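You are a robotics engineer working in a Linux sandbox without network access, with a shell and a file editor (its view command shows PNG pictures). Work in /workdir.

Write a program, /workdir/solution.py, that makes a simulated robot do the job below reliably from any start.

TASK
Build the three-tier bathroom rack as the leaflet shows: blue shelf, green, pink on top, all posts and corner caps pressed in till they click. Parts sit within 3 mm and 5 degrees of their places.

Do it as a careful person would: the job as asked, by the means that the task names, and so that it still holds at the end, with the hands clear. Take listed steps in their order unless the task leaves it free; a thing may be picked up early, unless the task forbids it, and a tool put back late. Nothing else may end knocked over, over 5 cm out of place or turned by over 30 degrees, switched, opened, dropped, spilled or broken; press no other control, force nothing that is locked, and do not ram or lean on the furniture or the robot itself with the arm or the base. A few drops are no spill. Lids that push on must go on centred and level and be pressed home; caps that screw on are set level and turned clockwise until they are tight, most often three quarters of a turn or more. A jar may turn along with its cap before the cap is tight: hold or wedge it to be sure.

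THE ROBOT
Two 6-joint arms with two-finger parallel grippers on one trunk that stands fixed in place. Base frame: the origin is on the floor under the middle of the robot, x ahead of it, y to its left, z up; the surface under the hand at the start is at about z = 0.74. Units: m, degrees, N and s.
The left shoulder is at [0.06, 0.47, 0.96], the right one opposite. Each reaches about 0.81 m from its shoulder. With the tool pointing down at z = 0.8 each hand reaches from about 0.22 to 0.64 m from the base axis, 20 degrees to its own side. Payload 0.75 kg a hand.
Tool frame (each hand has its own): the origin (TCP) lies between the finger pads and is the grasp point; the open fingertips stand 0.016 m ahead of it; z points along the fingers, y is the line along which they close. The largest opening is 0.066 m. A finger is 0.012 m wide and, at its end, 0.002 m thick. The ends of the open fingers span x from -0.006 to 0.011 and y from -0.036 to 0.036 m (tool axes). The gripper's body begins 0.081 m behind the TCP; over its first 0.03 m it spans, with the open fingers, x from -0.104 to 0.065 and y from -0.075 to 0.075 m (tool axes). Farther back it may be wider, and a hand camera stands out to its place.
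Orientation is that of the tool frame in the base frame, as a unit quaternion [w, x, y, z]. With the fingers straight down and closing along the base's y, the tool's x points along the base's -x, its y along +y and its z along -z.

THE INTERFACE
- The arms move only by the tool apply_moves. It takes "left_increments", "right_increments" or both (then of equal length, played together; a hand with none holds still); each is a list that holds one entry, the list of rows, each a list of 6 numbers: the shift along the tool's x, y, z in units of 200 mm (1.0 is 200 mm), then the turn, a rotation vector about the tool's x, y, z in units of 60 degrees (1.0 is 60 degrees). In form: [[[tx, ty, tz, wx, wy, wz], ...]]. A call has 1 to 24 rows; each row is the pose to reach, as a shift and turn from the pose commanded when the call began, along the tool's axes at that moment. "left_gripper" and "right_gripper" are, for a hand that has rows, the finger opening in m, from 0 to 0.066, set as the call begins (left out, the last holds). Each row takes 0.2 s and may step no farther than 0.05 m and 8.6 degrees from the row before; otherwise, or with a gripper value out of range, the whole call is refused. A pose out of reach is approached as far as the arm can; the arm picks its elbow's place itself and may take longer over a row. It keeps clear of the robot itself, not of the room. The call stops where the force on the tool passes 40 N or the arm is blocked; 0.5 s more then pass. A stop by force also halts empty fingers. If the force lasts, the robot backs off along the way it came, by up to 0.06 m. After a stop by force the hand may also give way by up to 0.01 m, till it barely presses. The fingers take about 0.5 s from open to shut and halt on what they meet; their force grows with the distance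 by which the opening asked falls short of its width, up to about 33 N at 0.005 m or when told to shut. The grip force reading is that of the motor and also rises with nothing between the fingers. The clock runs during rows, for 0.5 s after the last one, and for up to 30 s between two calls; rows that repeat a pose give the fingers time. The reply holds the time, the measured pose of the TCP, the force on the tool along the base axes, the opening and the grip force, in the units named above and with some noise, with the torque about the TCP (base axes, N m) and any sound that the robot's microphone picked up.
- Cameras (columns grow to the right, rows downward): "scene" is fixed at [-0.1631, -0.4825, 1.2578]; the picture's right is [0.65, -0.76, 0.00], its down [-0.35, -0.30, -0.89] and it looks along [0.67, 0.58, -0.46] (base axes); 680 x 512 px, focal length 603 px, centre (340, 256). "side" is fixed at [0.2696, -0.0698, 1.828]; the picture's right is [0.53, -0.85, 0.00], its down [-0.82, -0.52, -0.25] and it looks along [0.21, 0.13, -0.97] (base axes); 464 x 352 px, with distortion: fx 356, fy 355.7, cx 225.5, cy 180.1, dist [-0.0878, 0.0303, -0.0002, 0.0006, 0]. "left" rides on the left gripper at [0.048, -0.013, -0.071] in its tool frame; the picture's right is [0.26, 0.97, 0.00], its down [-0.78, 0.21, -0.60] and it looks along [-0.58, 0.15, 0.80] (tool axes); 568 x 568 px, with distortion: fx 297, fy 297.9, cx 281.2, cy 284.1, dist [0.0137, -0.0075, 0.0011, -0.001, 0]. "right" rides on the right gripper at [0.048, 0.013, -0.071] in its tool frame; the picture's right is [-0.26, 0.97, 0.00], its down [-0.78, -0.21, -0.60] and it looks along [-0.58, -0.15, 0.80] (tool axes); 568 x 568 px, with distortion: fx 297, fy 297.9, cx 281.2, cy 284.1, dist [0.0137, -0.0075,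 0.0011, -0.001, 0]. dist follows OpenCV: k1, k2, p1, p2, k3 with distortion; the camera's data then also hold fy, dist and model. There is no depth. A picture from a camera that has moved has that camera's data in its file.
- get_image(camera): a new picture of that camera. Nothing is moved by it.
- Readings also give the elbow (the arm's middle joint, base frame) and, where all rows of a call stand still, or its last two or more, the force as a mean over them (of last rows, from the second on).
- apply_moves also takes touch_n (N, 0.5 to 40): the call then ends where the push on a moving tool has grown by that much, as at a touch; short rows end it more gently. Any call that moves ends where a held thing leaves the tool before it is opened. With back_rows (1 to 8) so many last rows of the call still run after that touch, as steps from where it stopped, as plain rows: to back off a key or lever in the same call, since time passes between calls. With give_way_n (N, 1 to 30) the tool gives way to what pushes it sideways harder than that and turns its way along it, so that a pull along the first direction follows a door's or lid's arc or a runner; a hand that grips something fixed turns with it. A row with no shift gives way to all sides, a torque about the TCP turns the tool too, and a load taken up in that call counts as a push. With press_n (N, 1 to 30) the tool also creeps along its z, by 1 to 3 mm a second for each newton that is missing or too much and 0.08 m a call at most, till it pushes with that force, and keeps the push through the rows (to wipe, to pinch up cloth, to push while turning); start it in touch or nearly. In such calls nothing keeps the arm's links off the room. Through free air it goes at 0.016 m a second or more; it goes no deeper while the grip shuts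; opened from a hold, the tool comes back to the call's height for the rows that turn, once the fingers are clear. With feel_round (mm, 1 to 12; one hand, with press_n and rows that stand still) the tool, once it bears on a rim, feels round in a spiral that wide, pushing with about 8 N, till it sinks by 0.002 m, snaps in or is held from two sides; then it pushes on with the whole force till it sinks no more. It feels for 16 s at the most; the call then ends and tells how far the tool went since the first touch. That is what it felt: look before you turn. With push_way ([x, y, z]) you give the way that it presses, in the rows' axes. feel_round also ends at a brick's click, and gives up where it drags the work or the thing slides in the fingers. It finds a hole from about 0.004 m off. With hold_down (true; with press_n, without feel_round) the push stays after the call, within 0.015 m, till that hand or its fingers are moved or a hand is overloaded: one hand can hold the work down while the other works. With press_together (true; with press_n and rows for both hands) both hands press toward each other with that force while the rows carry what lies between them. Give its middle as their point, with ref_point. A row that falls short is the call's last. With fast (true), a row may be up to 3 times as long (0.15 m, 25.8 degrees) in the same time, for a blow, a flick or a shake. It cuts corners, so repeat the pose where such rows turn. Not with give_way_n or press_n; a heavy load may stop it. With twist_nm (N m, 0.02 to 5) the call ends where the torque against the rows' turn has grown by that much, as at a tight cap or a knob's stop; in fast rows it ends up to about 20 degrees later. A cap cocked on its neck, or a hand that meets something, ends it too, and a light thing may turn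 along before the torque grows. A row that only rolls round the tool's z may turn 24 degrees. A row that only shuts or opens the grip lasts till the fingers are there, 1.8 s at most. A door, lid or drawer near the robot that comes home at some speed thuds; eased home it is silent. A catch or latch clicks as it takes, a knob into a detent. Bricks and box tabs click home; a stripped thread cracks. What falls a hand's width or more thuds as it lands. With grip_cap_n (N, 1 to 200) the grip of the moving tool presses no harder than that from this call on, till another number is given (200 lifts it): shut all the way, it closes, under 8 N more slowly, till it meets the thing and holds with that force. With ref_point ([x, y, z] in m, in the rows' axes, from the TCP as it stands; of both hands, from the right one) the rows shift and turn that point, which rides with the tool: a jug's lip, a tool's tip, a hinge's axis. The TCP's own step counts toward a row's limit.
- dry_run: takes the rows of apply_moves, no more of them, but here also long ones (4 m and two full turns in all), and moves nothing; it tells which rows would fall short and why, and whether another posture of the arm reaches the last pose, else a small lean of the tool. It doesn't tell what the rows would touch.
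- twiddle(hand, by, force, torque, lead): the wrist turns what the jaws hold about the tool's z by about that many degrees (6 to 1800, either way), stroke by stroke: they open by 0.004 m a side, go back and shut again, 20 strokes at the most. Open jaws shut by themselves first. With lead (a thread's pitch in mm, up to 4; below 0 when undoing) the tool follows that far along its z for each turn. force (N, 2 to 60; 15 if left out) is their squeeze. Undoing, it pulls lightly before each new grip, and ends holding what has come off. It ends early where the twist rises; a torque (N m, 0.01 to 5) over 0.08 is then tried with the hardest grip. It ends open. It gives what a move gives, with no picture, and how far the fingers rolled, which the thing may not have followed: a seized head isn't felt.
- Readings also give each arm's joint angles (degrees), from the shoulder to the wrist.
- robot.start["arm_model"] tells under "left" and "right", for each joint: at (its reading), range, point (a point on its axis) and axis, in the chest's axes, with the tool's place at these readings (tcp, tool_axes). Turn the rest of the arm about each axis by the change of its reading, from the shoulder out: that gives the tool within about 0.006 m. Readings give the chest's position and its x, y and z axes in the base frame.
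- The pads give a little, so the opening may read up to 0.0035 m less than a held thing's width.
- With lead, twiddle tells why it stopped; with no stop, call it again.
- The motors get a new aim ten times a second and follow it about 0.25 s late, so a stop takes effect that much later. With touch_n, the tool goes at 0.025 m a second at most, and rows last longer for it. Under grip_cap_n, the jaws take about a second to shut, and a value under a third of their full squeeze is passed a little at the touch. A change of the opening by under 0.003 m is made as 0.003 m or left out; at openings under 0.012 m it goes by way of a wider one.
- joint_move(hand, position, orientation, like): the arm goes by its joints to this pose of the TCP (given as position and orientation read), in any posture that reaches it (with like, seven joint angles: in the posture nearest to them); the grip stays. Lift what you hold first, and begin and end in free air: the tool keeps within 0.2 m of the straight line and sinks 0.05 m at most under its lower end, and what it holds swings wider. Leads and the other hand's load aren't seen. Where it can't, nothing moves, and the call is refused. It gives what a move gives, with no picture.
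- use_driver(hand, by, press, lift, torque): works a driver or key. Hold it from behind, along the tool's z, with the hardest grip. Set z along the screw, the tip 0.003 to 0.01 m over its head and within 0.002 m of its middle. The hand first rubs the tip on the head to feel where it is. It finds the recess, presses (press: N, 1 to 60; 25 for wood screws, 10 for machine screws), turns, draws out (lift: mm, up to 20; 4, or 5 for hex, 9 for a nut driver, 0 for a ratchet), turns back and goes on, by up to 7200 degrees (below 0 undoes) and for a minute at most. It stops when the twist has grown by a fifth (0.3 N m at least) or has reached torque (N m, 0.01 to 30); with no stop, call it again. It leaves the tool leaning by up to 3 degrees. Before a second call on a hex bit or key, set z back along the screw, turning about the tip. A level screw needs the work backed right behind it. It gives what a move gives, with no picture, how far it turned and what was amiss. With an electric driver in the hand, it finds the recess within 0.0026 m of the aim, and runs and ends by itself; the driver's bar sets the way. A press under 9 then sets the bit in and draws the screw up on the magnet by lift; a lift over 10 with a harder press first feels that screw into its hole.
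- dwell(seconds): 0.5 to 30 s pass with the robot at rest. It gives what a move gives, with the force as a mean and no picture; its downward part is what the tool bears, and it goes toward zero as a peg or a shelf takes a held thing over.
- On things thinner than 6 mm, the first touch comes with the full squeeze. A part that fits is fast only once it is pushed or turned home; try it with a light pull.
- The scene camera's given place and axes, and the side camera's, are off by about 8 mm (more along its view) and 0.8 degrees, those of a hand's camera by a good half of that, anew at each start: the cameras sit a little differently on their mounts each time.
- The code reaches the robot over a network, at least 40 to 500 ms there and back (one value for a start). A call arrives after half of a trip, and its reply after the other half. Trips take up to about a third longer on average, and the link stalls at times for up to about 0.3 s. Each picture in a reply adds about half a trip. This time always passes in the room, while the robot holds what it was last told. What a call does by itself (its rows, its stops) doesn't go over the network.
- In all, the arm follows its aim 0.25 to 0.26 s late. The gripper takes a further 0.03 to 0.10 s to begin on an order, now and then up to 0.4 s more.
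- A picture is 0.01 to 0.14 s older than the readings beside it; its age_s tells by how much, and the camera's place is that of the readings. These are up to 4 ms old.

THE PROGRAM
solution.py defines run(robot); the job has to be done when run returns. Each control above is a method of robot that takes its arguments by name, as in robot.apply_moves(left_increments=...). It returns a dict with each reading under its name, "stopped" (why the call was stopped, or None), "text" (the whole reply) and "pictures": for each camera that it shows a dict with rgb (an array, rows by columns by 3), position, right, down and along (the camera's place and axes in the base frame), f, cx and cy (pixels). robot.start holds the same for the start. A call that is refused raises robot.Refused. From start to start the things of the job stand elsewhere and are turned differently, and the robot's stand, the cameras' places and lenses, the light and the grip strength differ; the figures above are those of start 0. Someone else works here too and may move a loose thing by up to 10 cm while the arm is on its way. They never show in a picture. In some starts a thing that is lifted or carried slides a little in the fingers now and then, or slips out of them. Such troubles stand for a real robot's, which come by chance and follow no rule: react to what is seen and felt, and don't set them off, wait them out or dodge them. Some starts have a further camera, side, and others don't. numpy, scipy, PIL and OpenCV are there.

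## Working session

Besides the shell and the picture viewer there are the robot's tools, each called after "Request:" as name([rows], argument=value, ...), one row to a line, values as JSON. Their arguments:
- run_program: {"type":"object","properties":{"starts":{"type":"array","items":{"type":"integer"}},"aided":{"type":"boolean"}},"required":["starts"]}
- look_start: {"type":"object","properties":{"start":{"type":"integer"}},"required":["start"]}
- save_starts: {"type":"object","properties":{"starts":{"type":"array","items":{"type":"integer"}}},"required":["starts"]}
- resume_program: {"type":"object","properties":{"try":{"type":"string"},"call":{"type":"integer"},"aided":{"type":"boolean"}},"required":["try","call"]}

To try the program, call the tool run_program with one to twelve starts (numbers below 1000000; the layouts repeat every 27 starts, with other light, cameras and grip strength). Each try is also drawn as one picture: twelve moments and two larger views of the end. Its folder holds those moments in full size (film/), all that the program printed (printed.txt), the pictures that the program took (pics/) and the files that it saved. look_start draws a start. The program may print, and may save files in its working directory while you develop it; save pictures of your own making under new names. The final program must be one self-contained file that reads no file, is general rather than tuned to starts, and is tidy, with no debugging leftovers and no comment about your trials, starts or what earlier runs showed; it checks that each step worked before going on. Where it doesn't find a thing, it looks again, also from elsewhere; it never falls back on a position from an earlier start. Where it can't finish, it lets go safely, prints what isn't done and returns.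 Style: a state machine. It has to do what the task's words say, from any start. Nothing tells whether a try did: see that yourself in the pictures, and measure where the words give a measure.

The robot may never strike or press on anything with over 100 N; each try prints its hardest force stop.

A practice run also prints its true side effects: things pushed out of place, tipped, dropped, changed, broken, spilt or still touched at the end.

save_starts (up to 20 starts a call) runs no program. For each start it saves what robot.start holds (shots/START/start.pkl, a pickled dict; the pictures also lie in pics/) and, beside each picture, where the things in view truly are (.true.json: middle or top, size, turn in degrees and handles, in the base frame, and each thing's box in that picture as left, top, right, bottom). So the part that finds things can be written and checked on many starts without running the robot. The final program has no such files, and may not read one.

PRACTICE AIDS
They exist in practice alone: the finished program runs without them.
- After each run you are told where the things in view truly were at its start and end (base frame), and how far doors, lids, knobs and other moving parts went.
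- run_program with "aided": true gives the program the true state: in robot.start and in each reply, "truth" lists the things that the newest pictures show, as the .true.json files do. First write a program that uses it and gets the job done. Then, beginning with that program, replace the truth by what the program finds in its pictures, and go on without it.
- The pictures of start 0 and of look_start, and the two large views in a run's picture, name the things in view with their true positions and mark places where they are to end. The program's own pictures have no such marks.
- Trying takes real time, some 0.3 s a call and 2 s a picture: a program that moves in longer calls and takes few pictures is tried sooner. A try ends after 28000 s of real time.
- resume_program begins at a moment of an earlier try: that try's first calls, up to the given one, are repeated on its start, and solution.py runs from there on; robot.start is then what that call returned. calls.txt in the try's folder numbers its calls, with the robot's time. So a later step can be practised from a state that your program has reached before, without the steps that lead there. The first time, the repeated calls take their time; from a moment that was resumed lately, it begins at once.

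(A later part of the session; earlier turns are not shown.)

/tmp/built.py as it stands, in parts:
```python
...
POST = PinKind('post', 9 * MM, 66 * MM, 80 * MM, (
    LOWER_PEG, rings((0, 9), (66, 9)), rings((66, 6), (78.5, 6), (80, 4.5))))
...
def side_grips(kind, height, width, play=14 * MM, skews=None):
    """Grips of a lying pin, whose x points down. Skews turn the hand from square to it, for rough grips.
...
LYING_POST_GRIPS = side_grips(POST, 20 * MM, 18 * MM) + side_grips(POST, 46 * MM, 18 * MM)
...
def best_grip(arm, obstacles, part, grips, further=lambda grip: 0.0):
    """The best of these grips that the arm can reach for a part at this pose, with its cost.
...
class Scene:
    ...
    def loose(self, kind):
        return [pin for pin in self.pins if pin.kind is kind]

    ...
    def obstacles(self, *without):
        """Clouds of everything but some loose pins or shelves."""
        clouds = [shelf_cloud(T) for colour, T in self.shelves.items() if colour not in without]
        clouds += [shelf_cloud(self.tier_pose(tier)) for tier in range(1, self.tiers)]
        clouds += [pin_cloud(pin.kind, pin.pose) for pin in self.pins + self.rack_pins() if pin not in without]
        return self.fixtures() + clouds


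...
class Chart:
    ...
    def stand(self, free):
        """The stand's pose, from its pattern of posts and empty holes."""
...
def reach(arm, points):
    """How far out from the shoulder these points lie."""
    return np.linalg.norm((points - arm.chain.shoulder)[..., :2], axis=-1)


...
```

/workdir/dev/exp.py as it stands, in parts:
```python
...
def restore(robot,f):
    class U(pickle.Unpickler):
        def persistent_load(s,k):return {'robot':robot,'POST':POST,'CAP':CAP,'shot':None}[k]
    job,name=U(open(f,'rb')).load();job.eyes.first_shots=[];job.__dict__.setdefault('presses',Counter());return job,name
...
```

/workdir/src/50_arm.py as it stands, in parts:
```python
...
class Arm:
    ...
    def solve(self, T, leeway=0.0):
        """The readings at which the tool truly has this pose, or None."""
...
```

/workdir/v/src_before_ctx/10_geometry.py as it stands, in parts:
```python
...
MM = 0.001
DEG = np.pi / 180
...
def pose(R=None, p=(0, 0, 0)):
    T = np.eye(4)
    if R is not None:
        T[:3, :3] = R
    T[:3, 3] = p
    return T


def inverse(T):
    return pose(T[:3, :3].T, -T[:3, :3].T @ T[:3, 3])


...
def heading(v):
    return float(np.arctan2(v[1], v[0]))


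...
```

```bash
cd /workdir; cat src/72_chart.py src/60_space.py
```

```text
# ------------------------------------------------------- charting the table

CELL = 2 * MM


def blurred(layer, width):
    return cv2.GaussianBlur(layer, (0, 0), width / CELL)


def clearest(shots, point, count):
    """The pictures that show a point from nearest by."""
    showing = [shot for shot in shots if shot.lookup(shot.free, shot.pixels(point))]
    return sorted(showing, key=lambda shot: norm(shot.eye[:3, 3] - point))[:count]


def agreed_pin(shots, kind, expected, prior):
    """Fit a pin in each picture by itself. Gives the mean share and the best of the poses."""
    fits = [fit([shot], pin_marks(kind), expected, prior, (7, 5, 3, 2, 2)) for shot in shots]
    best = max(fits, key=lambda found: found.hits * found.share ** 2, default=None)
    return sum(found.hits for found in fits) / max(sum(found.count for found in fits), 30), best and best.pose


def standing_pin(shots, kind, seat):
    """The pin that stands in this seat, or None."""
    expected = pose(None, seat)
    shots = clearest(shots, carry(expected, kind.body / 2 * Z), 4)
    share, T = agreed_pin(shots, kind, expected, spread_in(expected, (3, 3, 1.5), (1, 1, 0.1)))
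    axis = carry(expected, beads(0.2 * kind.body * Z, kind.body * Z, kind.body / 8))
    grey = [shot.lookup(shot.greyness, shot.pixels(axis))[shot.lookup(shot.free, shot.pixels(axis))] for shot in shots]
    grey = np.concatenate([[0], *grey]).mean()
    LOG_('    standing', round(share, 2), round(grey, 2), len(shots))
    return Pin(kind, T) if share > 0.3 and grey > 0.7 else None


def lying(kind, middle, yaw):
    """The pose of a pin that lies with its middle at a point."""
    return pose(frame_along(level(yaw), -Z), middle - (kind.top - PEG) / 2 * level(yaw))


def footprint(kind, yaw):
    """A filter that answers to a lying pin with nothing grey round it."""
    half = int((kind.top + PEG) / 2 / CELL) + 6
    inside = np.zeros((2 * half + 1,) * 2, np.uint8)
    for piece in kind.pieces:
        corners = carry(lying(kind, np.zeros(3), yaw), piece)[:, 1::-1] / CELL + half
        cv2.fillConvexPoly(inside, cv2.convexHull(np.rint(16 * corners).astype(np.int32)), 1, shift=4)
    around = cv2.dilate(inside, np.ones((7, 7), np.uint8)) - inside
    return np.float32(inside / inside.sum() - around / around.sum())


class Chart:
    """Lays what many pictures show on level planes over a patch of the table."""

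    def __init__(self, shots, low, high):
        self.shots, self.low = shots, np.array(low[:2], float)
        self.xs, self.ys = (np.arange(low[k], high[k], CELL) for k in (0, 1))
        self.cells = np.stack(np.broadcast_arrays(self.xs[:, None], self.ys, 0.0), -1)

    def layer(self, feature, height):
        """Each cell's mean of a feature over the pictures, the near and steep ones counting most."""
        total, cover = np.zeros((2, *self.cells.shape[:2]), np.float32)
        for shot in self.shots:
            eye = shot.eye[:3, 3]
            near = np.ix_(np.abs(self.xs - eye[0]) < 0.5, np.abs(self.ys - eye[1]) < 0.5)
            P = carry(inverse(shot.eye), self.cells[near] + height * Z)
            uv = shot.project(P)
            weight = shot.lookup(shot.free, uv) * (P[..., 2] > 0.05) * (
                0.1 * max(eye[2] - height, 0) / np.linalg.norm(P, axis=-1) ** 3)
            total[near] += weight * shot.lookup(getattr(shot, feature), uv)
            cover[near] += weight
        return total / (cover + 0.03)

    def within(self, T, half):
        """The cells inside a rectangle."""
        return (np.abs(carry(inverse(T), self.cells + T[2, 3] * Z)[..., :2]) < half).all(-1)

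    def hide(self, pieces):
        self.shots = [shot.without(pieces) for shot in self.shots]

    def room(self):
        """The table's front edge, the wall on its left, and points on the leaflet's foot."""
        wood = self.layer('woodness', TABLE)
        rows = (wood > 0.5).sum(1) > 0.4 / CELL
        columns = (wood[rows] > 0.5).sum(0) > 0.06 / CELL
        if not rows.any() or not columns.any():
            raise Trouble('the table is not seen')
        front, wall = self.xs[rows].min(), self.ys[columns].max()
        white = self.layer('greyness', TABLE) > 0.7
        white &= (self.cells[..., 0] > front + 0.25) & (self.cells[..., 1] < wall - 0.03)
        sheets = blobs(cv2.morphologyEx(np.uint8(white), cv2.MORPH_OPEN, np.ones((1, 25), np.uint8)), 10, 600)
        foot = [self.cells[sheet[:, j].argmax(), j] for sheet in sheets[:1] for j in np.flatnonzero(sheet.any(0))[::5]]
        return front, wall, np.reshape(foot, (-1, 3)) + TABLE * Z

    def stand(self, free):
        """The stand's pose, from its pattern of posts and empty holes."""
        posts = np.min([self.layer('greyness', STAND_TOP + height) for height in (0.012, 0.035, 0.058)], 0)
        spots = np.maximum(posts, self.layer('darkness', STAND_TOP))
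        spots = (blurred(spots, 3 * MM) - blurred(spots, 12 * MM)) * free
        margin, best = int(0.11 / CELL), (0, None)
        padded = np.pad(np.tanh(2 * spots), margin)
        for yaw in np.arange(0, 180, 1.0) * DEG:
            offsets = np.rint(SOCKETS @ about_z(yaw).T / CELL).astype(int) + margin
            score = sum(padded[i:i + len(self.xs), j:j + len(self.ys)] for i, j, _ in offsets) / len(SOCKETS)
            if score.max() > best[0]:
                x, y, _ = self.cells[np.unravel_index(score.argmax(), score.shape)]
                best = score.max(), flat_pose(x, y, STAND_TOP, yaw)
        LOG_('    stand score', best[0])
        return best[1] if best[0] > 0.45 else None

    def lying_pins(self, floor, free, kinds):
        """The posts and caps that lie on a level floor, with their middles in the free cells."""
        grey, pins = self.layer('greyness', floor + 0.01), []
        for kind in kinds:
            yaws = np.arange(24) * np.pi / (24 if kind is POST else 12)
            scores = np.array([cv2.filter2D(grey, -1, footprint(kind, yaw)) for yaw in yaws]) * free
            for _ in range(10):
                k, i, j = np.unravel_index(scores.argmax(), scores.shape)
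                if scores[k, i, j] < 0.45:
                    break
                middle = self.cells[i, j] + (floor + kind.radius) * Z
                shots = clearest(self.shots, middle, 3)
                guesses = [lying(kind, middle, yaws[k] + n * np.pi / 2) for n in range(1 if kind is POST else 4)]
                share, T = max((agreed_pin(shots, kind, T, spread_in(T, (1, 4, 4), (25, 1.5, 0.1))) for T in guesses),
                               key=lambda option: option[0])
                LOG_('    lying', kind.name, middle, round(scores[k, i, j], 2), round(share, 2), len(shots))
                covered = self.within(flat_pose(*middle, yaws[k]), ((kind.top + PEG) / 2 + 4 * MM, 0.016))
                scores[:, covered] = 0
                if share > 0.64:
                    pins.append(Pin(kind, T))
                    free = free & ~covered
        return pins


# -------------------------------------------------------------- free space
# An obstacle is a cloud of balls: rows of x, y, z and radius.

ROBOT_FRONT = 0.16
SWEEP = np.array([0.6, 0.6, 0.5, 0.25, 0.25, 0.15])     # how far the hand moves as each joint turns
BODY_MARGIN = 4 * MM        # the hand's body keeps this much farther off than its fingers


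def balls(points, radius):
    points = np.reshape(points, (-1, 3))
    return np.c_[points, np.full(len(points), radius)]


def beads(a, b, spacing):
    return np.linspace(a, b, int(norm(np.subtract(b, a)) / spacing) + 2)


def lattice(low, high, spacing):
    """Points that fill a box."""
    ticks = [np.unique(np.linspace(a, b, int((b - a) / spacing) + 2)) for a, b in zip(low, high)]
    return np.stack(np.meshgrid(*ticks), -1).reshape(-1, 3)


def outline(half, height, spacing):
    corners = np.array([[1, 1, 0], [-1, 1, 0], [-1, -1, 0], [1, -1, 0]]) * [*half, 0] + Z * height
    return np.vstack([beads(a, b, spacing) for a, b in zip(corners, np.roll(corners, 1, 0))])


def shelf_cloud(T):
    half = SHELF_HALF - 2 * MM
    points = [outline(half, -2 * MM, 0.006), outline(half, -0.018, 0.01), outline(half, -0.032, 0.01),
              lattice([*-half, -0.032], [*half, -0.032], 0.03)]
    return np.vstack([balls(carry(T, np.vstack(points)), 2 * MM), balls(carry(T, HOLES - 0.008 * Z), 0.011)])


def pin_cloud(kind, T):
    body = beads(0.004 * Z, (kind.body - 0.006) * Z, 0.007)
    pegs = np.array([-0.009, kind.top - 0.005])[:, None] * Z
    return np.vstack([balls(carry(T, body), kind.radius), balls(carry(T, pegs), 6 * MM)])


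def stand_cloud(T):
    half = STAND_HALF - 2 * MM
    points = [outline(half, -2 * MM, 0.005), lattice([*-half, -2 * MM], [*half, -2 * MM], 0.012)]
    return balls(carry(T, np.vstack(points)), 2 * MM)


def arm_cloud(arm, q):
    points, T = arm.chain.frames(arm.bent(q))[0], arm.pose_at(q)
    boxes = hand_boxes(arm.opening)
    return np.vstack([
        balls(beads(points[1], points[2], 0.03), 0.06), balls(beads(points[2], points[3], 0.02), 0.04),
        balls(carry(T, np.vstack([lattice(*box, 0.008) for box in boxes[:12]])), 0.0),
        balls(carry(T, np.vstack([lattice(*box, 0.022) for box in boxes[12:]])), 3 * MM)])


@dataclass
class Load:
    """What a hand holds."""
    what: object                # a pin's kind or a shelf's colour
    grasp: np.ndarray           # its pose in the tool
    rest: np.ndarray = None     # a pose in which it can be let go
    rough: bool = False         # held so that it can only be put down again

    @property
    def in_line(self):
        """Whether a pin points along the fingers, peg first."""
        return self.grasp[2, 2] < -np.cos(8 * DEG)

    @property
    def box(self):
        if self.what in COLOURS:
            return np.array([[[*-SHELF_HALF, -SHELF_HEIGHT[self.what]], [*SHELF_HALF, 0]]])
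        r = self.what.radius
        return np.array([[[-r, -r, -PEG], [r, r, self.what.top]]])

    @property
    def held_at(self):
        """How high up a pin the pads hold it."""
        return carry(inverse(self.grasp), (PAD, 0, FINGERTIP - 6 * MM))[2]

    def centre(self):
        """Shut fingers bring a pin's axis into the plane between them."""
        point, axis = carry(self.grasp, self.held_at * Z), self.grasp[:3, 2]
        squared = pose(turn_between(axis, axis * [1, 0, 1]), point * [1, 0, 1])
        self.grasp = squared @ shifted(self.grasp, -point)

    def cloud(self, T):
        return shelf_cloud(T) if self.what in COLOURS else pin_cloud(self.what, T)


def joint_distance(a, b):
    return np.abs(b - a) @ SWEEP


class Space:
    """The room that an arm has among obstacles, with a given opening and load."""

    def __init__(self, arm, obstacles, opening=None, load=None):
        self.arm, self.load = arm, load
        self.cloud = np.vstack([np.zeros((0, 4)), *obstacles])
        self.boxes = hand_boxes(arm.opening if opening is None else opening)
        self.fingers, self.body = box_corners(self.boxes[:FINGER_BOXES]), box_corners(self.boxes[FINGER_BOXES:])

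    def clearance(self, q, low_work=0.0):
        """The least gap round the arm; low_work lets the fingers that much nearer the table."""
        points, _, T = self.arm.chain.frames(self.arm.bent(q))
        T = shifted(T, self.arm.errors[18:])
        body, tips = carry(T, self.body), carry(T, self.fingers)
        P, radii = carry(inverse(T), self.cloud[:, :3]), self.cloud[:, 3]
        gaps = [0.08, body[:, 2].min() - TABLE - BODY_MARGIN, body[:, 0].min() - ROBOT_FRONT]
        near = (np.abs(P + 0.1 * Z) - radii[:, None] < [0.19, 0.15, 0.2]).all(1)
        if near.any():
            distances = box_distances(P[near], self.boxes) - radii[near, None]
            gaps += [distances[:, :FINGER_BOXES].min(), distances[:, FINGER_BOXES:].min() - BODY_MARGIN]
        if self.load is not None:
            tips = np.vstack([tips, carry(T @ self.load.grasp, box_corners(self.load.box))])
            gaps.append((box_distances(carry(inverse(self.load.grasp), P), self.load.box)[:, 0] - radii).min(initial=1))
        fore = points[3] - points[2]
        offsets = self.cloud[:, :3] - points[2]
        offsets -= np.clip(offsets @ fore / (fore @ fore), 0, 1)[:, None] * fore
        gaps.append((np.linalg.norm(offsets, axis=1) - radii).min(initial=1) - 0.04)
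        return min(*gaps, tips[:, 2].min() - TABLE + low_work)

    @property
    def margin(self):
        return 0.02 if self.arm.calibrated else 0.05

    def passable(self, a, b):
        """Whether the joints may go straight from a to b; close to an end, the gap may be as small as there."""
        count = int(joint_distance(a, b) / 0.025) + 2
        first, last = (self.clearance(q) - 0.006 for q in (a, b))
        return all(self.clearance(a + (b - a) * k / count)
                   > min(first + k * 0.004, last + (count - k) * 0.004, self.margin) for k in range(1, count))

    def raised(self, q, lift):
        """The same tool axes, higher up, and drawn in if the reach needs it."""
        T = self.arm.pose_at(q)
        for inward in (0, 0.03, 0.06, 0.1, 0.15, 0.2):
            higher = self.arm.solve(shifted(T, lift * Z - inward * level(q[0])))
            if higher is not None and np.abs(higher - q).max() < 100 * DEG:
                return higher
        return q

    def route(self, goal):
        """Joint angles to pass on the way to a goal, or None."""
        start = self.arm.q
        for up, down in ((0, 0), (0.06, 0), (0, 0.06), (0.06, 0.06), (0.13, 0.06), (0.06, 0.13), (0.13, 0.13),
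                         (0.24, 0.13), (0.13, 0.24), (0.24, 0.24)):
            stops = [self.raised(q, lift) for q, lift in ((start, up), (goal, down)) if lift]
            if all(self.clearance(q) > self.margin for q in stops) and all(
                    self.passable(a, b) for a, b in zip([start] + stops, stops + [goal])):
                return stops + [goal]
        return self.search(start, goal)

    def search(self, start, goal):
        """Grow ways at random from both ends till two of them meet."""
        random, sides, chain = np.random.default_rng(0), ([[start]], [[goal]]), self.arm.chain
        for n in range(1500):
            own, other = sides[n % 2], sides[1 - n % 2]
            way = own[random.integers(len(own))]
            q = np.clip(way[-1] + random.normal(size=6) * random.uniform(0.03, 0.15) / SWEEP, chain.low, chain.high)
            if self.clearance(q) > self.margin and self.passable(way[-1], q):
                own.append(way + [q])
                rest = min(other, key=lambda rest: joint_distance(q, rest[-1]))
                if self.passable(q, rest[-1]):
                    return self.shortened((own[-1] + rest[::-1])[::1 - 2 * (n % 2)])[1:]
        return None

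    def shortened(self, path):
        if len(path) < 3:
            return path
        k = next(k for k in range(len(path) - 1, 0, -1) if k == 1 or self.passable(path[0], path[k]))
        return path[:1] + self.shortened(path[k:])
```

```bash
cd /workdir; cat src/50_arm.py src/00_header.py; cat dev/exp.py
```

```text
# ------------------------------------------------------------------ an arm

class Trouble(Exception):
    """A step didn't go as planned; the state machine looks again."""


def quaternion_axes(wxyz):
    return Rotation.from_quat(np.roll(wxyz, -1)).as_matrix()


def camera_pose(picture):
    u, _, v = np.linalg.svd(np.column_stack([picture['right'], picture['down'], picture['along']]))
    return pose(u @ v, picture['position'])


class Arm:
    """Moves one arm to true poses, in spite of its reading errors and friction.

    Joint angles are always as read. A joint starts to move only once its
    command leads it by its dead band, so the command is kept that far ahead.
    """

    BAND = np.array([0.13, 1.0, 0.4, 0.18, 0.28, 0.16]) * DEG
    STIFFNESS = np.array([4.0, 4.2, 5.0, 1.2, 1.2, 0.6]) / DEG

    def __init__(self, robot, side):
        self.robot, self.side = robot, side
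        start = robot.start
        self.chain = Chain(start['arm_model'][side], np.array(start['chest position']))
        picture = start['pictures'].get(side) or robot.get_image(camera=side)['pictures'][side]
        self.gains = white_balance(picture['rgb'])
        self.given_mount = inverse(self.chain.forward(self.chain.home)) @ camera_pose(picture)
        self.errors = np.zeros(21)      # joint offsets, joint sag, camera mount, shift of the base
        self.calibrated = False
        self.band = self.BAND
        self.doubt = np.array([np.diag([DEG, 0.25 * band]) ** 2 for band in self.BAND])
        self.load, self.clicks = None, 0
        self.whim = np.zeros(6)         # tips the choice of postures, so that a retry differs
        self.read(start)
        self.command = self.q.copy()

    @property
    def mount(self):
        return nudged(self.given_mount, self.errors[12:18])

    @property
    def pose(self):
        return self.pose_at(self.q)

    def bent(self, q):
        """The true joint angles for these readings."""
        return q + self.errors[:6] + self.errors[6:12] * self.chain.levers(q)

    def pose_at(self, q):
        return shifted(self.chain.forward(self.bent(q)), self.errors[18:])

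    def solve(self, T, leeway=0.0):
        """The readings at which the tool truly has this pose, or None."""
        true = self.chain.backward(shifted(T, -self.errors[18:]))
        if true is None:
            return None
        q = true - self.errors[:6]
        q = q + true - self.bent(q)
        return q if self.chain.allows(q, leeway) else None

    def azimuth(self, point):
        return heading(point - self.chain.shoulder)

    def read(self, reply):
        q = self.chain.angles(reply[self.side + '_joint angles'])
        T = pose(quaternion_axes(reply[self.side + '_orientation']), reply[self.side + '_position'])
        # The joint readings are rounded; the pose reading sharpens them.
        trust = np.repeat([1 / (0.2 * MM), 1 / (0.1 * DEG)], 3)
        J = self.chain.jacobian(q, T[:3, 3]) * trust[:, None]
        error = gap(T, self.chain.forward(q)) * trust
        self.q = q + np.linalg.solve(J.T @ J + np.eye(6) / (0.05 * DEG) ** 2, J.T @ error)
        self.opening = reply[self.side + '_grip_width']
        self.force = np.array(reply[self.side + '_contact_force'])

    def listen(self, reply):
        """Count the pins that snap in, less those that pop out."""
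        words = re.findall('[a-z]+', reply['text'])
        self.clicks += words.count('snap') + words.count('click') - words.count('pop')

    def look(self):
        reply = self.robot.get_image(camera=self.side)
        picture = reply['pictures'][self.side]
        self.listen(reply)
        q = self.chain.backward(camera_pose(picture) @ inverse(self.given_mount))
        if q is not None and np.abs(q - self.q).max() < 3 * DEG:
            self.q = q
        return Shot(self, picture)

    def send(self, rows, opening=None):
        """One call of apply_moves; rows are poses relative to the command."""
        order = {self.side + '_increments': [[
            np.r_[row[:3, 3] / 0.2, turn_vector(row[:3, :3]) / (60 * DEG)].tolist() for row in rows]]}
        if opening is not None:
            order[self.side + '_gripper'] = float(np.clip(opening, 0, OPEN))
        try:
            reply = self.robot.apply_moves(**order)
        except self.robot.Refused as refusal:
            raise Trouble(f'a move of the {self.side} arm was refused: {refusal}') from refusal
        self.read(reply)
        self.listen(reply)
        if reply['stopped'] or 'out of reach' in reply['text']:
            self.command = self.q.copy()
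            self.doubt[:, 0, 0] += DEG ** 2
            raise Trouble(f"the {self.side} arm was stopped: {reply['stopped'] or 'out of reach'}")

    def play(self, commands, opening=None):
        """Run through these joint commands."""
        steps, last = [], self.command
        for q in np.minimum(commands, self.chain.top):
            step = gap(self.chain.forward(q), self.chain.forward(last))
            count = int(max(norm(step[:3]) / 0.044, norm(step[3:]) / (7.8 * DEG))) + 1
            steps += [last + (q - last) * (k + 1) / count for k in range(count)]
            last = q
        for chunk in np.array_split(steps, -(-len(steps) // 24)):
            back = inverse(self.chain.forward(self.command))
            self.send([back @ self.chain.forward(q) for q in chunk], opening)
            self.command, opening = chunk[-1], None

    def follow(self, path, touching=False, opening=None):
        """Take the joints along a path, leading each by its dead band."""
        commands, command, last, ways = [], self.command, self.q, np.zeros(6)
        start = turned_at = self.q
        for q in path:
            moves = np.abs(q - last) > 0.03 * DEG
            turned_at = np.where(moves & (np.sign(q - last) != ways), last, turned_at)
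            ways = np.where(moves, np.sign(q - last), ways)
            last = np.where(moves, q, last)
            command = np.where(moves, q + ways * self.band, command)
            commands.append(command)
        self.play(commands + commands[-1:], opening)
        if not touching:
            self.learn(ways, (self.q - turned_at) * ways > 0.1 * DEG, norm(np.ptp([start, *path], axis=0)))

    def learn(self, ways, followed, travel):
        """Kalman update of each joint's command and dead band, from how far it trails."""
        self.doubt += np.diag([0.05 * DEG + 0.012 * travel, 0.005 * DEG + 0.0003 * travel]) ** 2
        surprise = self.command - self.q - ways * self.band
        surprise = np.where(followed, surprise, ways * np.maximum(ways * surprise + 0.05 * DEG, 0))
        seen = np.c_[np.abs(ways), ways]
        spread = np.einsum('jab,jb->ja', self.doubt, seen)
        gain = spread / ((spread * seen).sum(1) + (0.14 * DEG) ** 2)[:, None]
        self.command = self.command - gain[:, 0] * surprise
        self.band = np.clip(self.band + gain[:, 1] * surprise, 0.4 * self.BAND, 2.2 * self.BAND)
        self.doubt -= gain[:, :, None] * spread[:, None, :] * followed[:, None, None]

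    def swing(self, *goals, opening=None):
        """Go through free air by the joints, easing in and out."""
        path, last = [], self.q
        for q in goals:
            way = gap(self.pose_at(q), self.pose_at(last))
            count = int(max(norm(way[:3]) / 0.03, np.abs(q - last).max() / (6 * DEG), norm(way[3:]) / (6 * DEG))) + 2
            path += [last + (q - last) * (1 - np.cos(np.pi * (k + 1) / count)) / 2 for k in range(count)]
            last = q
        self.follow(path, opening=opening)

    def line_to(self, T, step):
        """Joint angles along a straight line from here, or None."""
        start = self.pose
        way = gap(T, start)
        count = int(max(norm(way[:3]) / step, norm(way[3:]) / (4 * DEG))) + 1
        path = [self.solve(nudged(start, way * np.sin(np.pi / 2 * (k + 1) / count)), 3 * DEG) for k in range(count)]
        if any(q is None for q in path) or np.abs(np.diff([self.q] + path, axis=0)).max() > 40 * DEG:
            return None
        return path

    def slide(self, T, step=0.012, touching=False):
        """Go straight to a pose."""
        path = self.line_to(T, step)
        if path is None:
            raise Trouble(f'the {self.side} arm cannot go straight there')
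        self.follow(path, touching)

    def settle(self, T, point=(0, 0, 0), within=(0.6 * MM, 0.6 * MM, 1.2 * MM), axes=None, twist=1.0 * DEG, tries=7):
        """Trim till a point of the tool is where pose T puts it, within so much along these axes."""
        scale = belief(within, twist, T[:3, :3] if axes is None else axes)
        for attempt in range(tries + 1):
            here = self.pose
            error = np.r_[carry(T, point) - carry(here, point), gap(T, here)[3:]]
            misfit = np.sqrt(error @ scale @ error)
            if misfit < 1.1 + 0.08 * attempt or attempt == tries:
                return misfit
            J = self.chain.jacobian(self.bent(self.q), carry(here, point))
            effort = np.diag((self.band / self.band.min()) / DEG ** 2)
            change = np.linalg.solve(J.T @ scale @ J + effort, J.T @ scale @ error)
            self.follow([self.q + 0.85 * change])

    def press(self, point, force, travel):
        """Push a point of the tool straight down, harder and harder, till it clicks. Gives its lowest height.

        Each joint's command is moved by what its spring needs to bear the
        force, so the tool neither leans nor shoves sideways.
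        """
        clicks, tip, rest = self.clicks, carry(self.pose, point), self.command
        spring = -self.chain.jacobian(self.bent(self.q), tip)[2] / self.STIFFNESS
        push, lowest = 0.0, tip[2]
        with suppress(Trouble):     # the robot's force limit may end the push
            while push < 2 * force and self.force[2] < force and tip[2] - lowest < travel and self.clicks <= clicks:
                push += np.clip(force + 1 - self.force[2], 3, 6)
                self.play([rest + push * spring] * 3)
                lowest = min(lowest, carry(self.pose, point)[2])
                LOG_('    press', round(push, 1), 'F', self.force, 'tip', (carry(self.pose, point) - tip) / MM, self.clicks - clicks)
            # A little push is left on, so that the fingers don't pull the part up again.
            self.play([self.command + (self.q - self.command) * share for share in (0.3, 0.6, 0.82)])
            LOG_('    eased', 'F', self.force, 'tip', (carry(self.pose, point) - tip) / MM, self.clicks - clicks)
        return lowest

    def grip(self, opening):
        """Set the fingers, with the arm standing still."""
        self.send([np.eye(4)] * 3, opening)
        return self.opening


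"""Build the three-tier bathroom rack with two arms.

The hand cameras find the parts, and pictures of the shelves calibrate both
arms. The left hand does all the fitting, pointing straight down. The right
hand fetches the posts and caps and hands them over.
"""
import re
from collections import Counter
from contextlib import suppress
from copy import copy
from dataclasses import dataclass
from functools import cached_property
from itertools import product

import cv2
import numpy as np
from scipy.spatial.transform import Rotation


from lib import *
import lib,traceback,resource
FH=[None];SPY=[None];CNT=[0]
def LOG_(*a):
    if FH[0] is None:FH[0]=open('log.txt','a')
    print(*a,file=FH[0],flush=True)
def loud(*a):
    LOG_('!!',*a);print(f'[{SPY[0].n} {SPY[0].t:.0f}s]',*a)
class Spy:
    """logs every call"""
    def __init__(s,robot): s.r=robot;s.start=robot.start;s.Refused=robot.Refused;s.n=0;s.t=0;s.truth=robot.start.get('truth');s.calls=open('moves.txt','a');SPY[0]=s
    def __getattr__(s,k):
        f=getattr(s.r,k)
        def g(**a):
            r=f(**a);s.n+=1
            if r.get('truth'):s.truth=r['truth']
            s.t=r.get('time_s',s.t)
            if k!='get_image' and 'time_s' in r:
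                h='right' if 'right_increments' in a or a.get('hand')=='right' else 'left'
                extra=[l for l in r['text'].split('\n') if not l.startswith(('right_','left_','chest','time_s','left joints','right joints','truth','stops so far'))]
                line=('   #',s.n,h[0],'t',r['time_s'],'rows',len(a.get(h+'_increments',[[]])[0]),'p',np.array(r[h+'_position'])*1000,'F',r[h+'_contact_force'],'w',r[h+'_grip_width'],r[h+'_grip_force'],{x:y for x,y in a.items() if 'incr' not in x} or '',extra or '')
                print(*line,file=s.calls,flush=True)
                if extra:LOG_(*line)
            return r
        return g
def pr(T): return f'{T[:3,3]*1000} z{T[:3,2].round(3)} yaw {heading(T[:3,0])/DEG:.2f}'
def pack(s): return dict(rgb=np.float16(s.rgb),eye=s.eye,tool=s.tool,focal=s.focal,centre=s.centre,dist=s.dist,free=np.packbits(s.free),side=s.arm.side,opening=s.opening,q=s.q)
def DEBUG(tag,shot,what,found,expected):
    CNT[0]+=1;g=gap(found.pose,expected)/np.repeat([MM,DEG],3);R=shot.tool[:3,:3]
    LOG_(f'  [{CNT[0]} #{SPY[0].n}] {tag} {shot.arm.side[0]} {getattr(what,"name",what)} share {found.share:.2f} hits {found.hits:.0f} moved(tool) {R.T@g[:3]} {R.T@g[3:]} in tool {(inverse(shot.tool)@found.pose)[:3,3]/MM}')
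    def uv(T):
        if isinstance(what,str):return shot.pixels(carry(T,SHELF_EDGES[0]))
        return shot.pixels(carry(T,silhouette(shot,inverse(shot.eye)@T,what.pieces,3)[0]))
    im=canvas(shot,2);dots(im,uv(expected),2,(0,0,255),2);dots(im,uv(found.pose),2,(0,255,255),3);outline_free(im,shot,2)
    cv2.putText(im,f'{CNT[0]} {tag}',(10,40),0,1.2,(255,255,255),2);cv2.imwrite(f'd{CNT[0]:03d}_{tag}.jpg',im,[1,80])
    pickle.dump(dict(pack(shot),tag=tag,what=getattr(what,'name',what),found=found.pose,expected=expected),open(f'd{CNT[0]:03d}.pkl','wb'))
def SHOTS_(shots):
    pickle.dump([pack(s) for s in shots],open(f'shots_{SPY[0].n}.pkl','wb'));LOG_('  shots',SPY[0].n,len(shots))
class _P(pickle.Pickler):
    def persistent_id(s,o):
        if isinstance(o,(Spy,Fake)):return 'robot'
        if o is POST:return 'POST'
        if o is CAP:return 'CAP'
        if isinstance(o,Shot):return 'shot'
def STATE(job,state):
    s=SPY[0];sc=job.scene
    LOG_(f'== {state.__name__} #{s.n} t {s.t:.0f} tiers {sc.tiers} seated {len(sc.seated)} clicked {len(sc.clicked)} loose {len(sc.pins)}')
    if state.__name__!='calibrate':_P(open(f'ck_{s.n}.pkl','wb')).dump((job,state.__name__))
def restore(robot,f):
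    class U(pickle.Unpickler):
        def persistent_load(s,k):return {'robot':robot,'POST':POST,'CAP':CAP,'shot':None}[k]
    job,name=U(open(f,'rb')).load();job.eyes.first_shots=[];job.__dict__.setdefault('presses',Counter());return job,name
def hooks():
    lib.LOG_,lib.DEBUG,lib.SHOTS_,lib.STATE,lib.print=LOG_,DEBUG,SHOTS_,STATE,loud
def dev_run(robot,run=None,call=None,state=None):
    hooks();robot=Spy(robot);t=time.process_time()
    if run is None: job=Job(robot);name='calibrate'
    else:
        job,name=restore(robot,glob.glob(f'/workdir/runs/{run}/ck_{call}.pkl')[0]);robot.n=call
        job.left.read(robot.start);job.right.read(robot.start)
    try:job.run(getattr(job,state or name))
    except Exception:
        LOG_(traceback.format_exc());print(traceback.format_exc()[-900:])
    loud('end: setbacks',job.setbacks,'detours',job.detours,'cpu',round(time.process_time()-t),'MB',resource.getrusage(0).ru_maxrss//1024)
def dev_resume(robot,*options,patch=None):
    """options: (run,call[,state]); takes the checkpoint whose arms stand as the robot's do"""
    def off(o):
        job,_=restore(None,f'/workdir/runs/{o[0]}/ck_{o[1]}.pkl')
        return sum(np.abs(a.q-a.chain.angles(robot.start[a.side+'_joint angles'])).sum() for a in(job.left,job.right))
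    o=min(options,key=off);print('resuming',o,round(off(o),3))
    if patch:patch(o)
    dev_run(robot,*o)
def inject_drops(robot,p_post=0.15,p_cap=0.2,seed=0):
    """development only: let go of a carried pin now and then"""
    rng=np.random.default_rng([seed,int(abs(robot.start['left_position'][0])*1e5)]);swing,play=Arm.swing,Arm.play
    def swing2(s,*g,**k):
        s._drop=s.load is not None and s.load.what not in COLOURS and rng.random()<(p_post if s.load.what is POST else p_cap) and s.calibrated and not lib.NO_DROP[0]
        try:swing(s,*g,**k)
        finally:s._drop=False
    def play2(s,c,opening=None):
        if not getattr(s,'_drop',False):return play(s,c,opening)
        k=int(rng.uniform(0.1,1)*len(c));k=min(max(k,1),len(c)-1);play(s,c[:k]);s._drop=False
        loud('DROP',s.side,s.load.what.name,(s.pose@s.load.grasp)[:3,3].round(3))
        play(s,c[k:k+2],s.opening+0.012);s.grip(0);s.command=s.q.copy();raise Trouble('injected drop')
    Arm.swing,Arm.play=swing2,play2
    lib.NO_DROP=[False];survey=Eyes.survey
    def survey2(s):
        lib.NO_DROP[0]=True
        try:survey(s)
        finally:lib.NO_DROP[0]=False
        LOG_('  known',[(p.kind.name,p.middle.round(3).tolist()) for p in s.scene.pins if not p.upright],'missing',s.missing(POST),s.missing(CAP))
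    Eyes.survey=survey2
```

```bash
cd /workdir; for s in 227 228 229; do echo == $s; grep -E '^!!|known' runs/037_start$s/log.txt | cut -c1-220 | tail -12; ls runs/037_start$s/ck_*.pkl | sed 's/.*ck_//;s/.pkl//' | sort -n | tail -25 | tr '\n' ' '; echo; done; cat src/10_geometry.py | grep -A3 -E '^def (aimed|frame_along|level|turn_between|spread_in|belief)'; cat src/45_hand.py
```

```text
== 227
  known [('post', [0.652, -0.009, 0.75]), ('cap', [0.285, 0.073, 0.751]), ('cap', [0.517, -0.235, 0.752]), ('cap', [0.43, -0.24, 0.751]), ('cap', [0.311, 0.309, 0.751])] missing 1 0
!! fetch_pin: no post is within reach
  known [('post', [0.653, -0.009, 0.749]), ('cap', [0.43, -0.24, 0.751]), ('cap', [0.517, -0.235, 0.751]), ('cap', [0.311, 0.309, 0.751]), ('cap', [0.285, 0.073, 0.751])] missing 1 0
!! fetch_pin: no post is within reach
  known [('post', [0.652, -0.009, 0.749]), ('cap', [0.284, 0.072, 0.752]), ('cap', [0.517, -0.235, 0.751]), ('cap', [0.43, -0.24, 0.751]), ('cap', [0.311, 0.309, 0.751])] missing 1 0
!! fetch_pin: no post is within reach
  known [('post', [0.651, -0.009, 0.75]), ('cap', [0.284, 0.072, 0.751]), ('cap', [0.311, 0.309, 0.751]), ('cap', [0.43, -0.24, 0.751]), ('cap', [0.517, -0.235, 0.751])] missing 1 0
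!! fetch_pin: no post is within reach
  known [('post', [0.653, -0.009, 0.75]), ('cap', [0.517, -0.235, 0.751]), ('cap', [0.284, 0.072, 0.752]), ('cap', [0.311, 0.309, 0.751]), ('cap', [0.429, -0.24, 0.751])] missing 1 0
!! fetch_pin: no post is within reach
!! Not finished: 2 of 3 shelves are in place, and 6 of 12 posts and caps are pressed in.
!! end: setbacks 8 detours 1 cpu 306 MB 541
395 398 399 438 448 460 475 486 502 518 543 552 562 576 585 597 609 613 735 852 978 1106 1227 1348 1467 
== 228
  known [('cap', [0.31, -0.147, 0.752]), ('cap', [0.537, 0.473, 0.751]), ('cap', [0.582, 0.36, 0.751]), ('cap', [0.311, -0.051, 0.751])] missing 1 0
!! fetch_pin: no post is within reach
  known [('cap', [0.31, -0.147, 0.752]), ('cap', [0.536, 0.475, 0.751]), ('cap', [0.581, 0.36, 0.751]), ('cap', [0.311, -0.051, 0.751])] missing 1 0
!! fetch_pin: no post is within reach
  known [('post', [0.581, -0.372, 0.748]), ('cap', [0.536, 0.474, 0.751]), ('cap', [0.31, -0.147, 0.752]), ('cap', [0.31, -0.052, 0.751]), ('cap', [0.581, 0.359, 0.751])] missing 0 0
!! fetch_pin: a post is not where it was
  known [('cap', [0.582, 0.36, 0.752]), ('cap', [0.537, 0.474, 0.752]), ('cap', [0.31, -0.147, 0.751]), ('cap', [0.31, -0.051, 0.751])] missing 1 0
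!! fetch_pin: no post is within reach
  known [('cap', [0.31, -0.147, 0.752]), ('cap', [0.537, 0.474, 0.751]), ('cap', [0.311, -0.051, 0.751]), ('cap', [0.581, 0.359, 0.751])] missing 1 0
!! fetch_pin: no post is within reach
!! Not finished: 2 of 3 shelves are in place, and 7 of 12 posts and caps are pressed in.
!! end: setbacks 8 detours 3 cpu 314 MB 541
316 435 443 456 465 487 499 509 526 535 545 556 565 576 592 607 733 850 964 1098 1227 1229 1350 1466 1485 
== 229
  known [('post', [0.605, -0.028, 0.749]), ('cap', [0.486, 0.685, 0.751]), ('cap', [0.449, 0.165, 0.751]), ('cap', [0.273, 0.0, 0.751])] missing 0 1
!! fetch_pin: no post is within reach
  known [('post', [0.604, -0.028, 0.749]), ('cap', [0.448, 0.165, 0.751]), ('cap', [0.273, 0.001, 0.752]), ('cap', [0.486, 0.685, 0.751])] missing 0 1
!! fetch_pin: no post is within reach
  known [('post', [0.604, -0.028, 0.749]), ('cap', [0.449, 0.165, 0.752]), ('cap', [0.486, 0.685, 0.751]), ('cap', [0.273, 0.001, 0.751])] missing 0 1
!! fetch_pin: no post is within reach
  known [('post', [0.605, -0.028, 0.749]), ('cap', [0.486, 0.685, 0.751]), ('cap', [0.449, 0.165, 0.751]), ('cap', [0.273, 0.001, 0.751])] missing 0 1
!! fetch_pin: no post is within reach
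  known [('post', [0.604, -0.028, 0.75]), ('cap', [0.486, 0.685, 0.752]), ('cap', [0.449, 0.165, 0.751]), ('cap', [0.273, 0.001, 0.751])] missing 0 1
!! fetch_pin: no post is within reach
!! Not finished: 2 of 3 shelves are in place, and 7 of 12 posts and caps are pressed in.
!! end: setbacks 8 detours 1 cpu 346 MB 539
521 524 525 647 655 659 660 779 789 799 814 823 833 843 856 868 882 893 1009 1133 1252 1373 1497 1632 1754 
def turn_between(a, b):
    """The shortest rotation that takes direction a to direction b."""
    c = np.cross(unit(a), unit(b))
    angle = np.arctan2(norm(c), unit(a) @ unit(b))
--
def frame_along(z, x=None):
    """Axes with the given z, and x as near to the given x as may be."""
    z = unit(z)
    if x is None:
--
def level(angle):
    return np.array([np.cos(angle), np.sin(angle), 0.0])


# ------------------------------------------------------ the gripper's shape

OPEN = 0.066
FINGERTIP = 16 * MM     # how far the fingertips stand ahead of the TCP
PAD = 3 * MM            # how far the pads' middle lies along the tool's x


def finger_outlines(opening):
    """Convex pieces that cover what the hand's camera sees of the fingers."""
    finger = [(8, 0, 16), (-1.5, 0, 16), (8, 1, 16), (24, 32, -55), (-30, 8, -62), (-30, 90, -62)]
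    slider = [(x, y, z) for y in (4, 60) for x, z in ((26.5, -46), (15, -42), (5, -60), (28, -60))]
    return [(np.array(piece) * MM + Y * opening / 2) * [1, s, 1] for s in (1, -1) for piece in (finger, slider)]


FINGER_STEPS = (16, 12, 7, 2, -4, -11, -20, -32, -45, -72)
FINGER_BOXES = 2 * (len(FINGER_STEPS) - 1)


def hand_boxes(opening):
    """Low and high corners of boxes round the fingers, then the rail, cameras and wrist."""
    boxes = []
    for front, back in zip(FINGER_STEPS, FINGER_STEPS[1:]):
        d = min(16 - (front + 2 * back) / 3, 62)
        for s in (1, -1):
            ys = sorted(s * (opening / 2 / MM + np.array([0, 1.8 + 0.46 * d])))
            boxes.append([(-1.5 - 0.38 * d, ys[0], back), (8 + 0.27 * d, ys[1], front)])
    boxes += [[(-22, -76, -98), (24, 76, -71)], [(20, -27, -92), (56, 27, -69)], [(56, -27, -88), (65, 27, -78)],
              [(-105, -28, -140), (-20, 28, -93)], [(-34, -38, -225), (34, 38, -92)]]
    return np.array(boxes) * MM


def box_distances(P, boxes):
    """Signed distance of each point (rows) from each box (columns)."""
    out = np.maximum(boxes[:, 0] - P[:, None], P[:, None] - boxes[:, 1])
    return np.sqrt((np.maximum(out, 0) ** 2).sum(2)) + np.minimum(out.max(2), 0)


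def box_corners(boxes):
    return np.concatenate([np.where(pick, boxes[:, 1], boxes[:, 0]) for pick in product((0, 1), repeat=3)])
```

```bash
cd /workdir/dev; grep -A6 '^def aimed' ../src/10_geometry.py; cat > t_lying.py <<'E'
from exp import *
import exp,sys
lib.LOG_=lambda *a:None
for run,ck in (('037_start229',1754),('037_start227',1467)):
    job,name=restore(None,f'../runs/{run}/ck_{ck}.pkl');sc=job.scene
    post=sc.loose(POST)[0];print(run,post.middle,heading(post.pose[:3,2])/DEG,'stand',sc.stand[:2,3],heading(sc.stand[:3,0])/DEG,'rack',sc.shelves['blue'][:2,3],'leaf',sc.leaflet[[0,-1],:2].round(2).tolist())
    for label,grips in (('lying',LYING_POST_GRIPS),('rough',sum((side_grips(POST,h*MM,18*MM,14*MM,(0,-12,12,-24,24,-36,36)) for h in (8,33,58)),[])),('peg',sum((side_grips(POST,h*MM,12*MM,14*MM,(0,-12,12,-24,24,-36,36)) for h in (-7,73)),[]))):
        for arm in (job.right,job.left):
            t=time.time();n=sum(arm.solve(post.pose@inverse(g.grasp)) is not None for g in grips)
            c,g=best_grip(arm,sc.obstacles(post),post.pose,grips)
            print(' ',label,arm.side,len(grips),'solvable',n,'cost',round(c,2),'reach',reach(arm,post.middle).round(3),round(time.time()-t,1))
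E
python t_lying.py
```

```text
037_start229 [ 0.6  -0.03  0.75] 142.0642703551701 stand [ 0.44 -0.11] 121.0 rack [0.4  0.32] leaf [[0.67, -0.04], [0.67, 0.38]]
  lying right 96 solvable 0 cost inf reach 0.701 0.0
  lying left 96 solvable 0 cost inf reach 0.737 0.0
  rough right 1806 solvable 0 cost inf reach 0.701 0.0
  rough left 1806 solvable 13 cost 4.06 reach 0.737 0.1
  peg right 1764 solvable 0 cost inf reach 0.701 0.0
  peg left 1764 solvable 83 cost 3.21 reach 0.737 0.1
037_start227 [ 0.65 -0.01  0.75] 169.869121732526 stand [ 0.36 -0.08] 77.0 rack [0.43 0.26] leaf [[0.71, -0.14], [0.77, 0.29]]
  lying right 96 solvable 0 cost inf reach 0.751 0.0
  lying left 96 solvable 0 cost inf reach 0.762 0.0
  rough right 1806 solvable 0 cost inf reach 0.751 0.0
  rough left 1806 solvable 0 cost inf reach 0.762 0.0
  peg right 1764 solvable 5 cost inf reach 0.751 0.1
  peg left 1764 solvable 10 cost inf reach 0.762 0.1
```

```bash
cd /workdir/dev; grep -n -A8 '^def blobs' ../src/30_vision.py; cat ed.py; cat t_stock.py; cat dev_solution.py; grep -n 'slew' ../src/*.py; grep -n 'def aimed' -A5 ../src/*.py
```

```text
311:def blobs(mask, gap_=0, least=20):
312-    """The mask's connected patches, largest first, with gaps this wide bridged."""
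313-    mask = cv2.morphologyEx(mask.astype(np.uint8), cv2.MORPH_OPEN, np.ones((2, 2), np.uint8), anchor=(0, 0))
314-    joined = cv2.dilate(mask, np.ones((gap_ + 1, gap_ + 1), np.uint8))
315-    _, labels, stats, _ = cv2.connectedComponentsWithStats(joined)
316-    areas = stats[1:, cv2.CC_STAT_AREA]
317-    return [(labels == k + 1) & (mask > 0) for k in np.argsort(-areas)[:40] if areas[k] >= least]
318-
319-
def sub(f, a, b):
    s=open('/workdir/src/'+f).read(); assert s.count(a)==1,(f,a,s.count(a))
    open('/workdir/src/'+f,'w').write(s.replace(a,b))
def between(f, a, b, new):
    s=open('/workdir/src/'+f).read(); i=s.index(a); j=s.index(b,i) if b else len(s)
    open('/workdir/src/'+f,'w').write(s[:i]+new+s[j:])
from exp import *
import resource
d=sys.argv[1];lib.LOG_=lambda *a:print(*a) if len(sys.argv)>3 else 0
n=int(sys.argv[2]);cks=sorted(int(f.split('_')[-1][:-4]) for f in glob.glob(d+'/ck_*'));ck=max(c for c in cks if c<n)
J,_=restore(None,f'{d}/ck_{ck}.pkl');shots=load_shots(f'{d}/shots_{n}.pkl')
J.eyes.first_shots=[]if J.scene.charted else load_shots(f'{d}/shots_{n}.pkl')+load_shots(f'{d}/shots_{n}.pkl')
t=time.time();print(J.eyes.take_stock(shots),time.time()-t,resource.getrusage(0).ru_maxrss//1024,'MB')
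import sys;sys.path.insert(0,'/workdir/dev')
from exp import *
def run(robot): dev_run(robot)
../src/65_grips.py:13:    slew: float = None      # for a rough grip, how far the part turns as the fingers shut
../src/65_grips.py:46:            slew = wrapped(askew, 90)
../src/65_grips.py:47:            cost = (spin / 20) ** 2 + ((lean - 10 * free_end) / 30) ** 2 + (slew / 20) ** 2
../src/65_grips.py:48:            grips.append(Grip(grasp_at(axes, height * Z, depth), width, opening, cost, skews and slew * DEG))
../src/75_hands.py:170:        rough = grip.slew is not None
../src/75_hands.py:171:        T = pin.pose @ pose(turn(X * grip.slew)) if rough else pin.pose
../src/40_chain.py:7:def aimed(azimuth, tilt=0.0, roll=0.0):
../src/40_chain.py-8-    """Tool axes with the fingers swung up by tilt toward this azimuth."""
../src/40_chain.py-9-    return turn(Z * azimuth) @ turn(-Y * tilt) @ DOWN @ turn(Z * roll)
../src/40_chain.py-10-
../src/40_chain.py-11-
../src/40_chain.py-12-def about_z(a):
```

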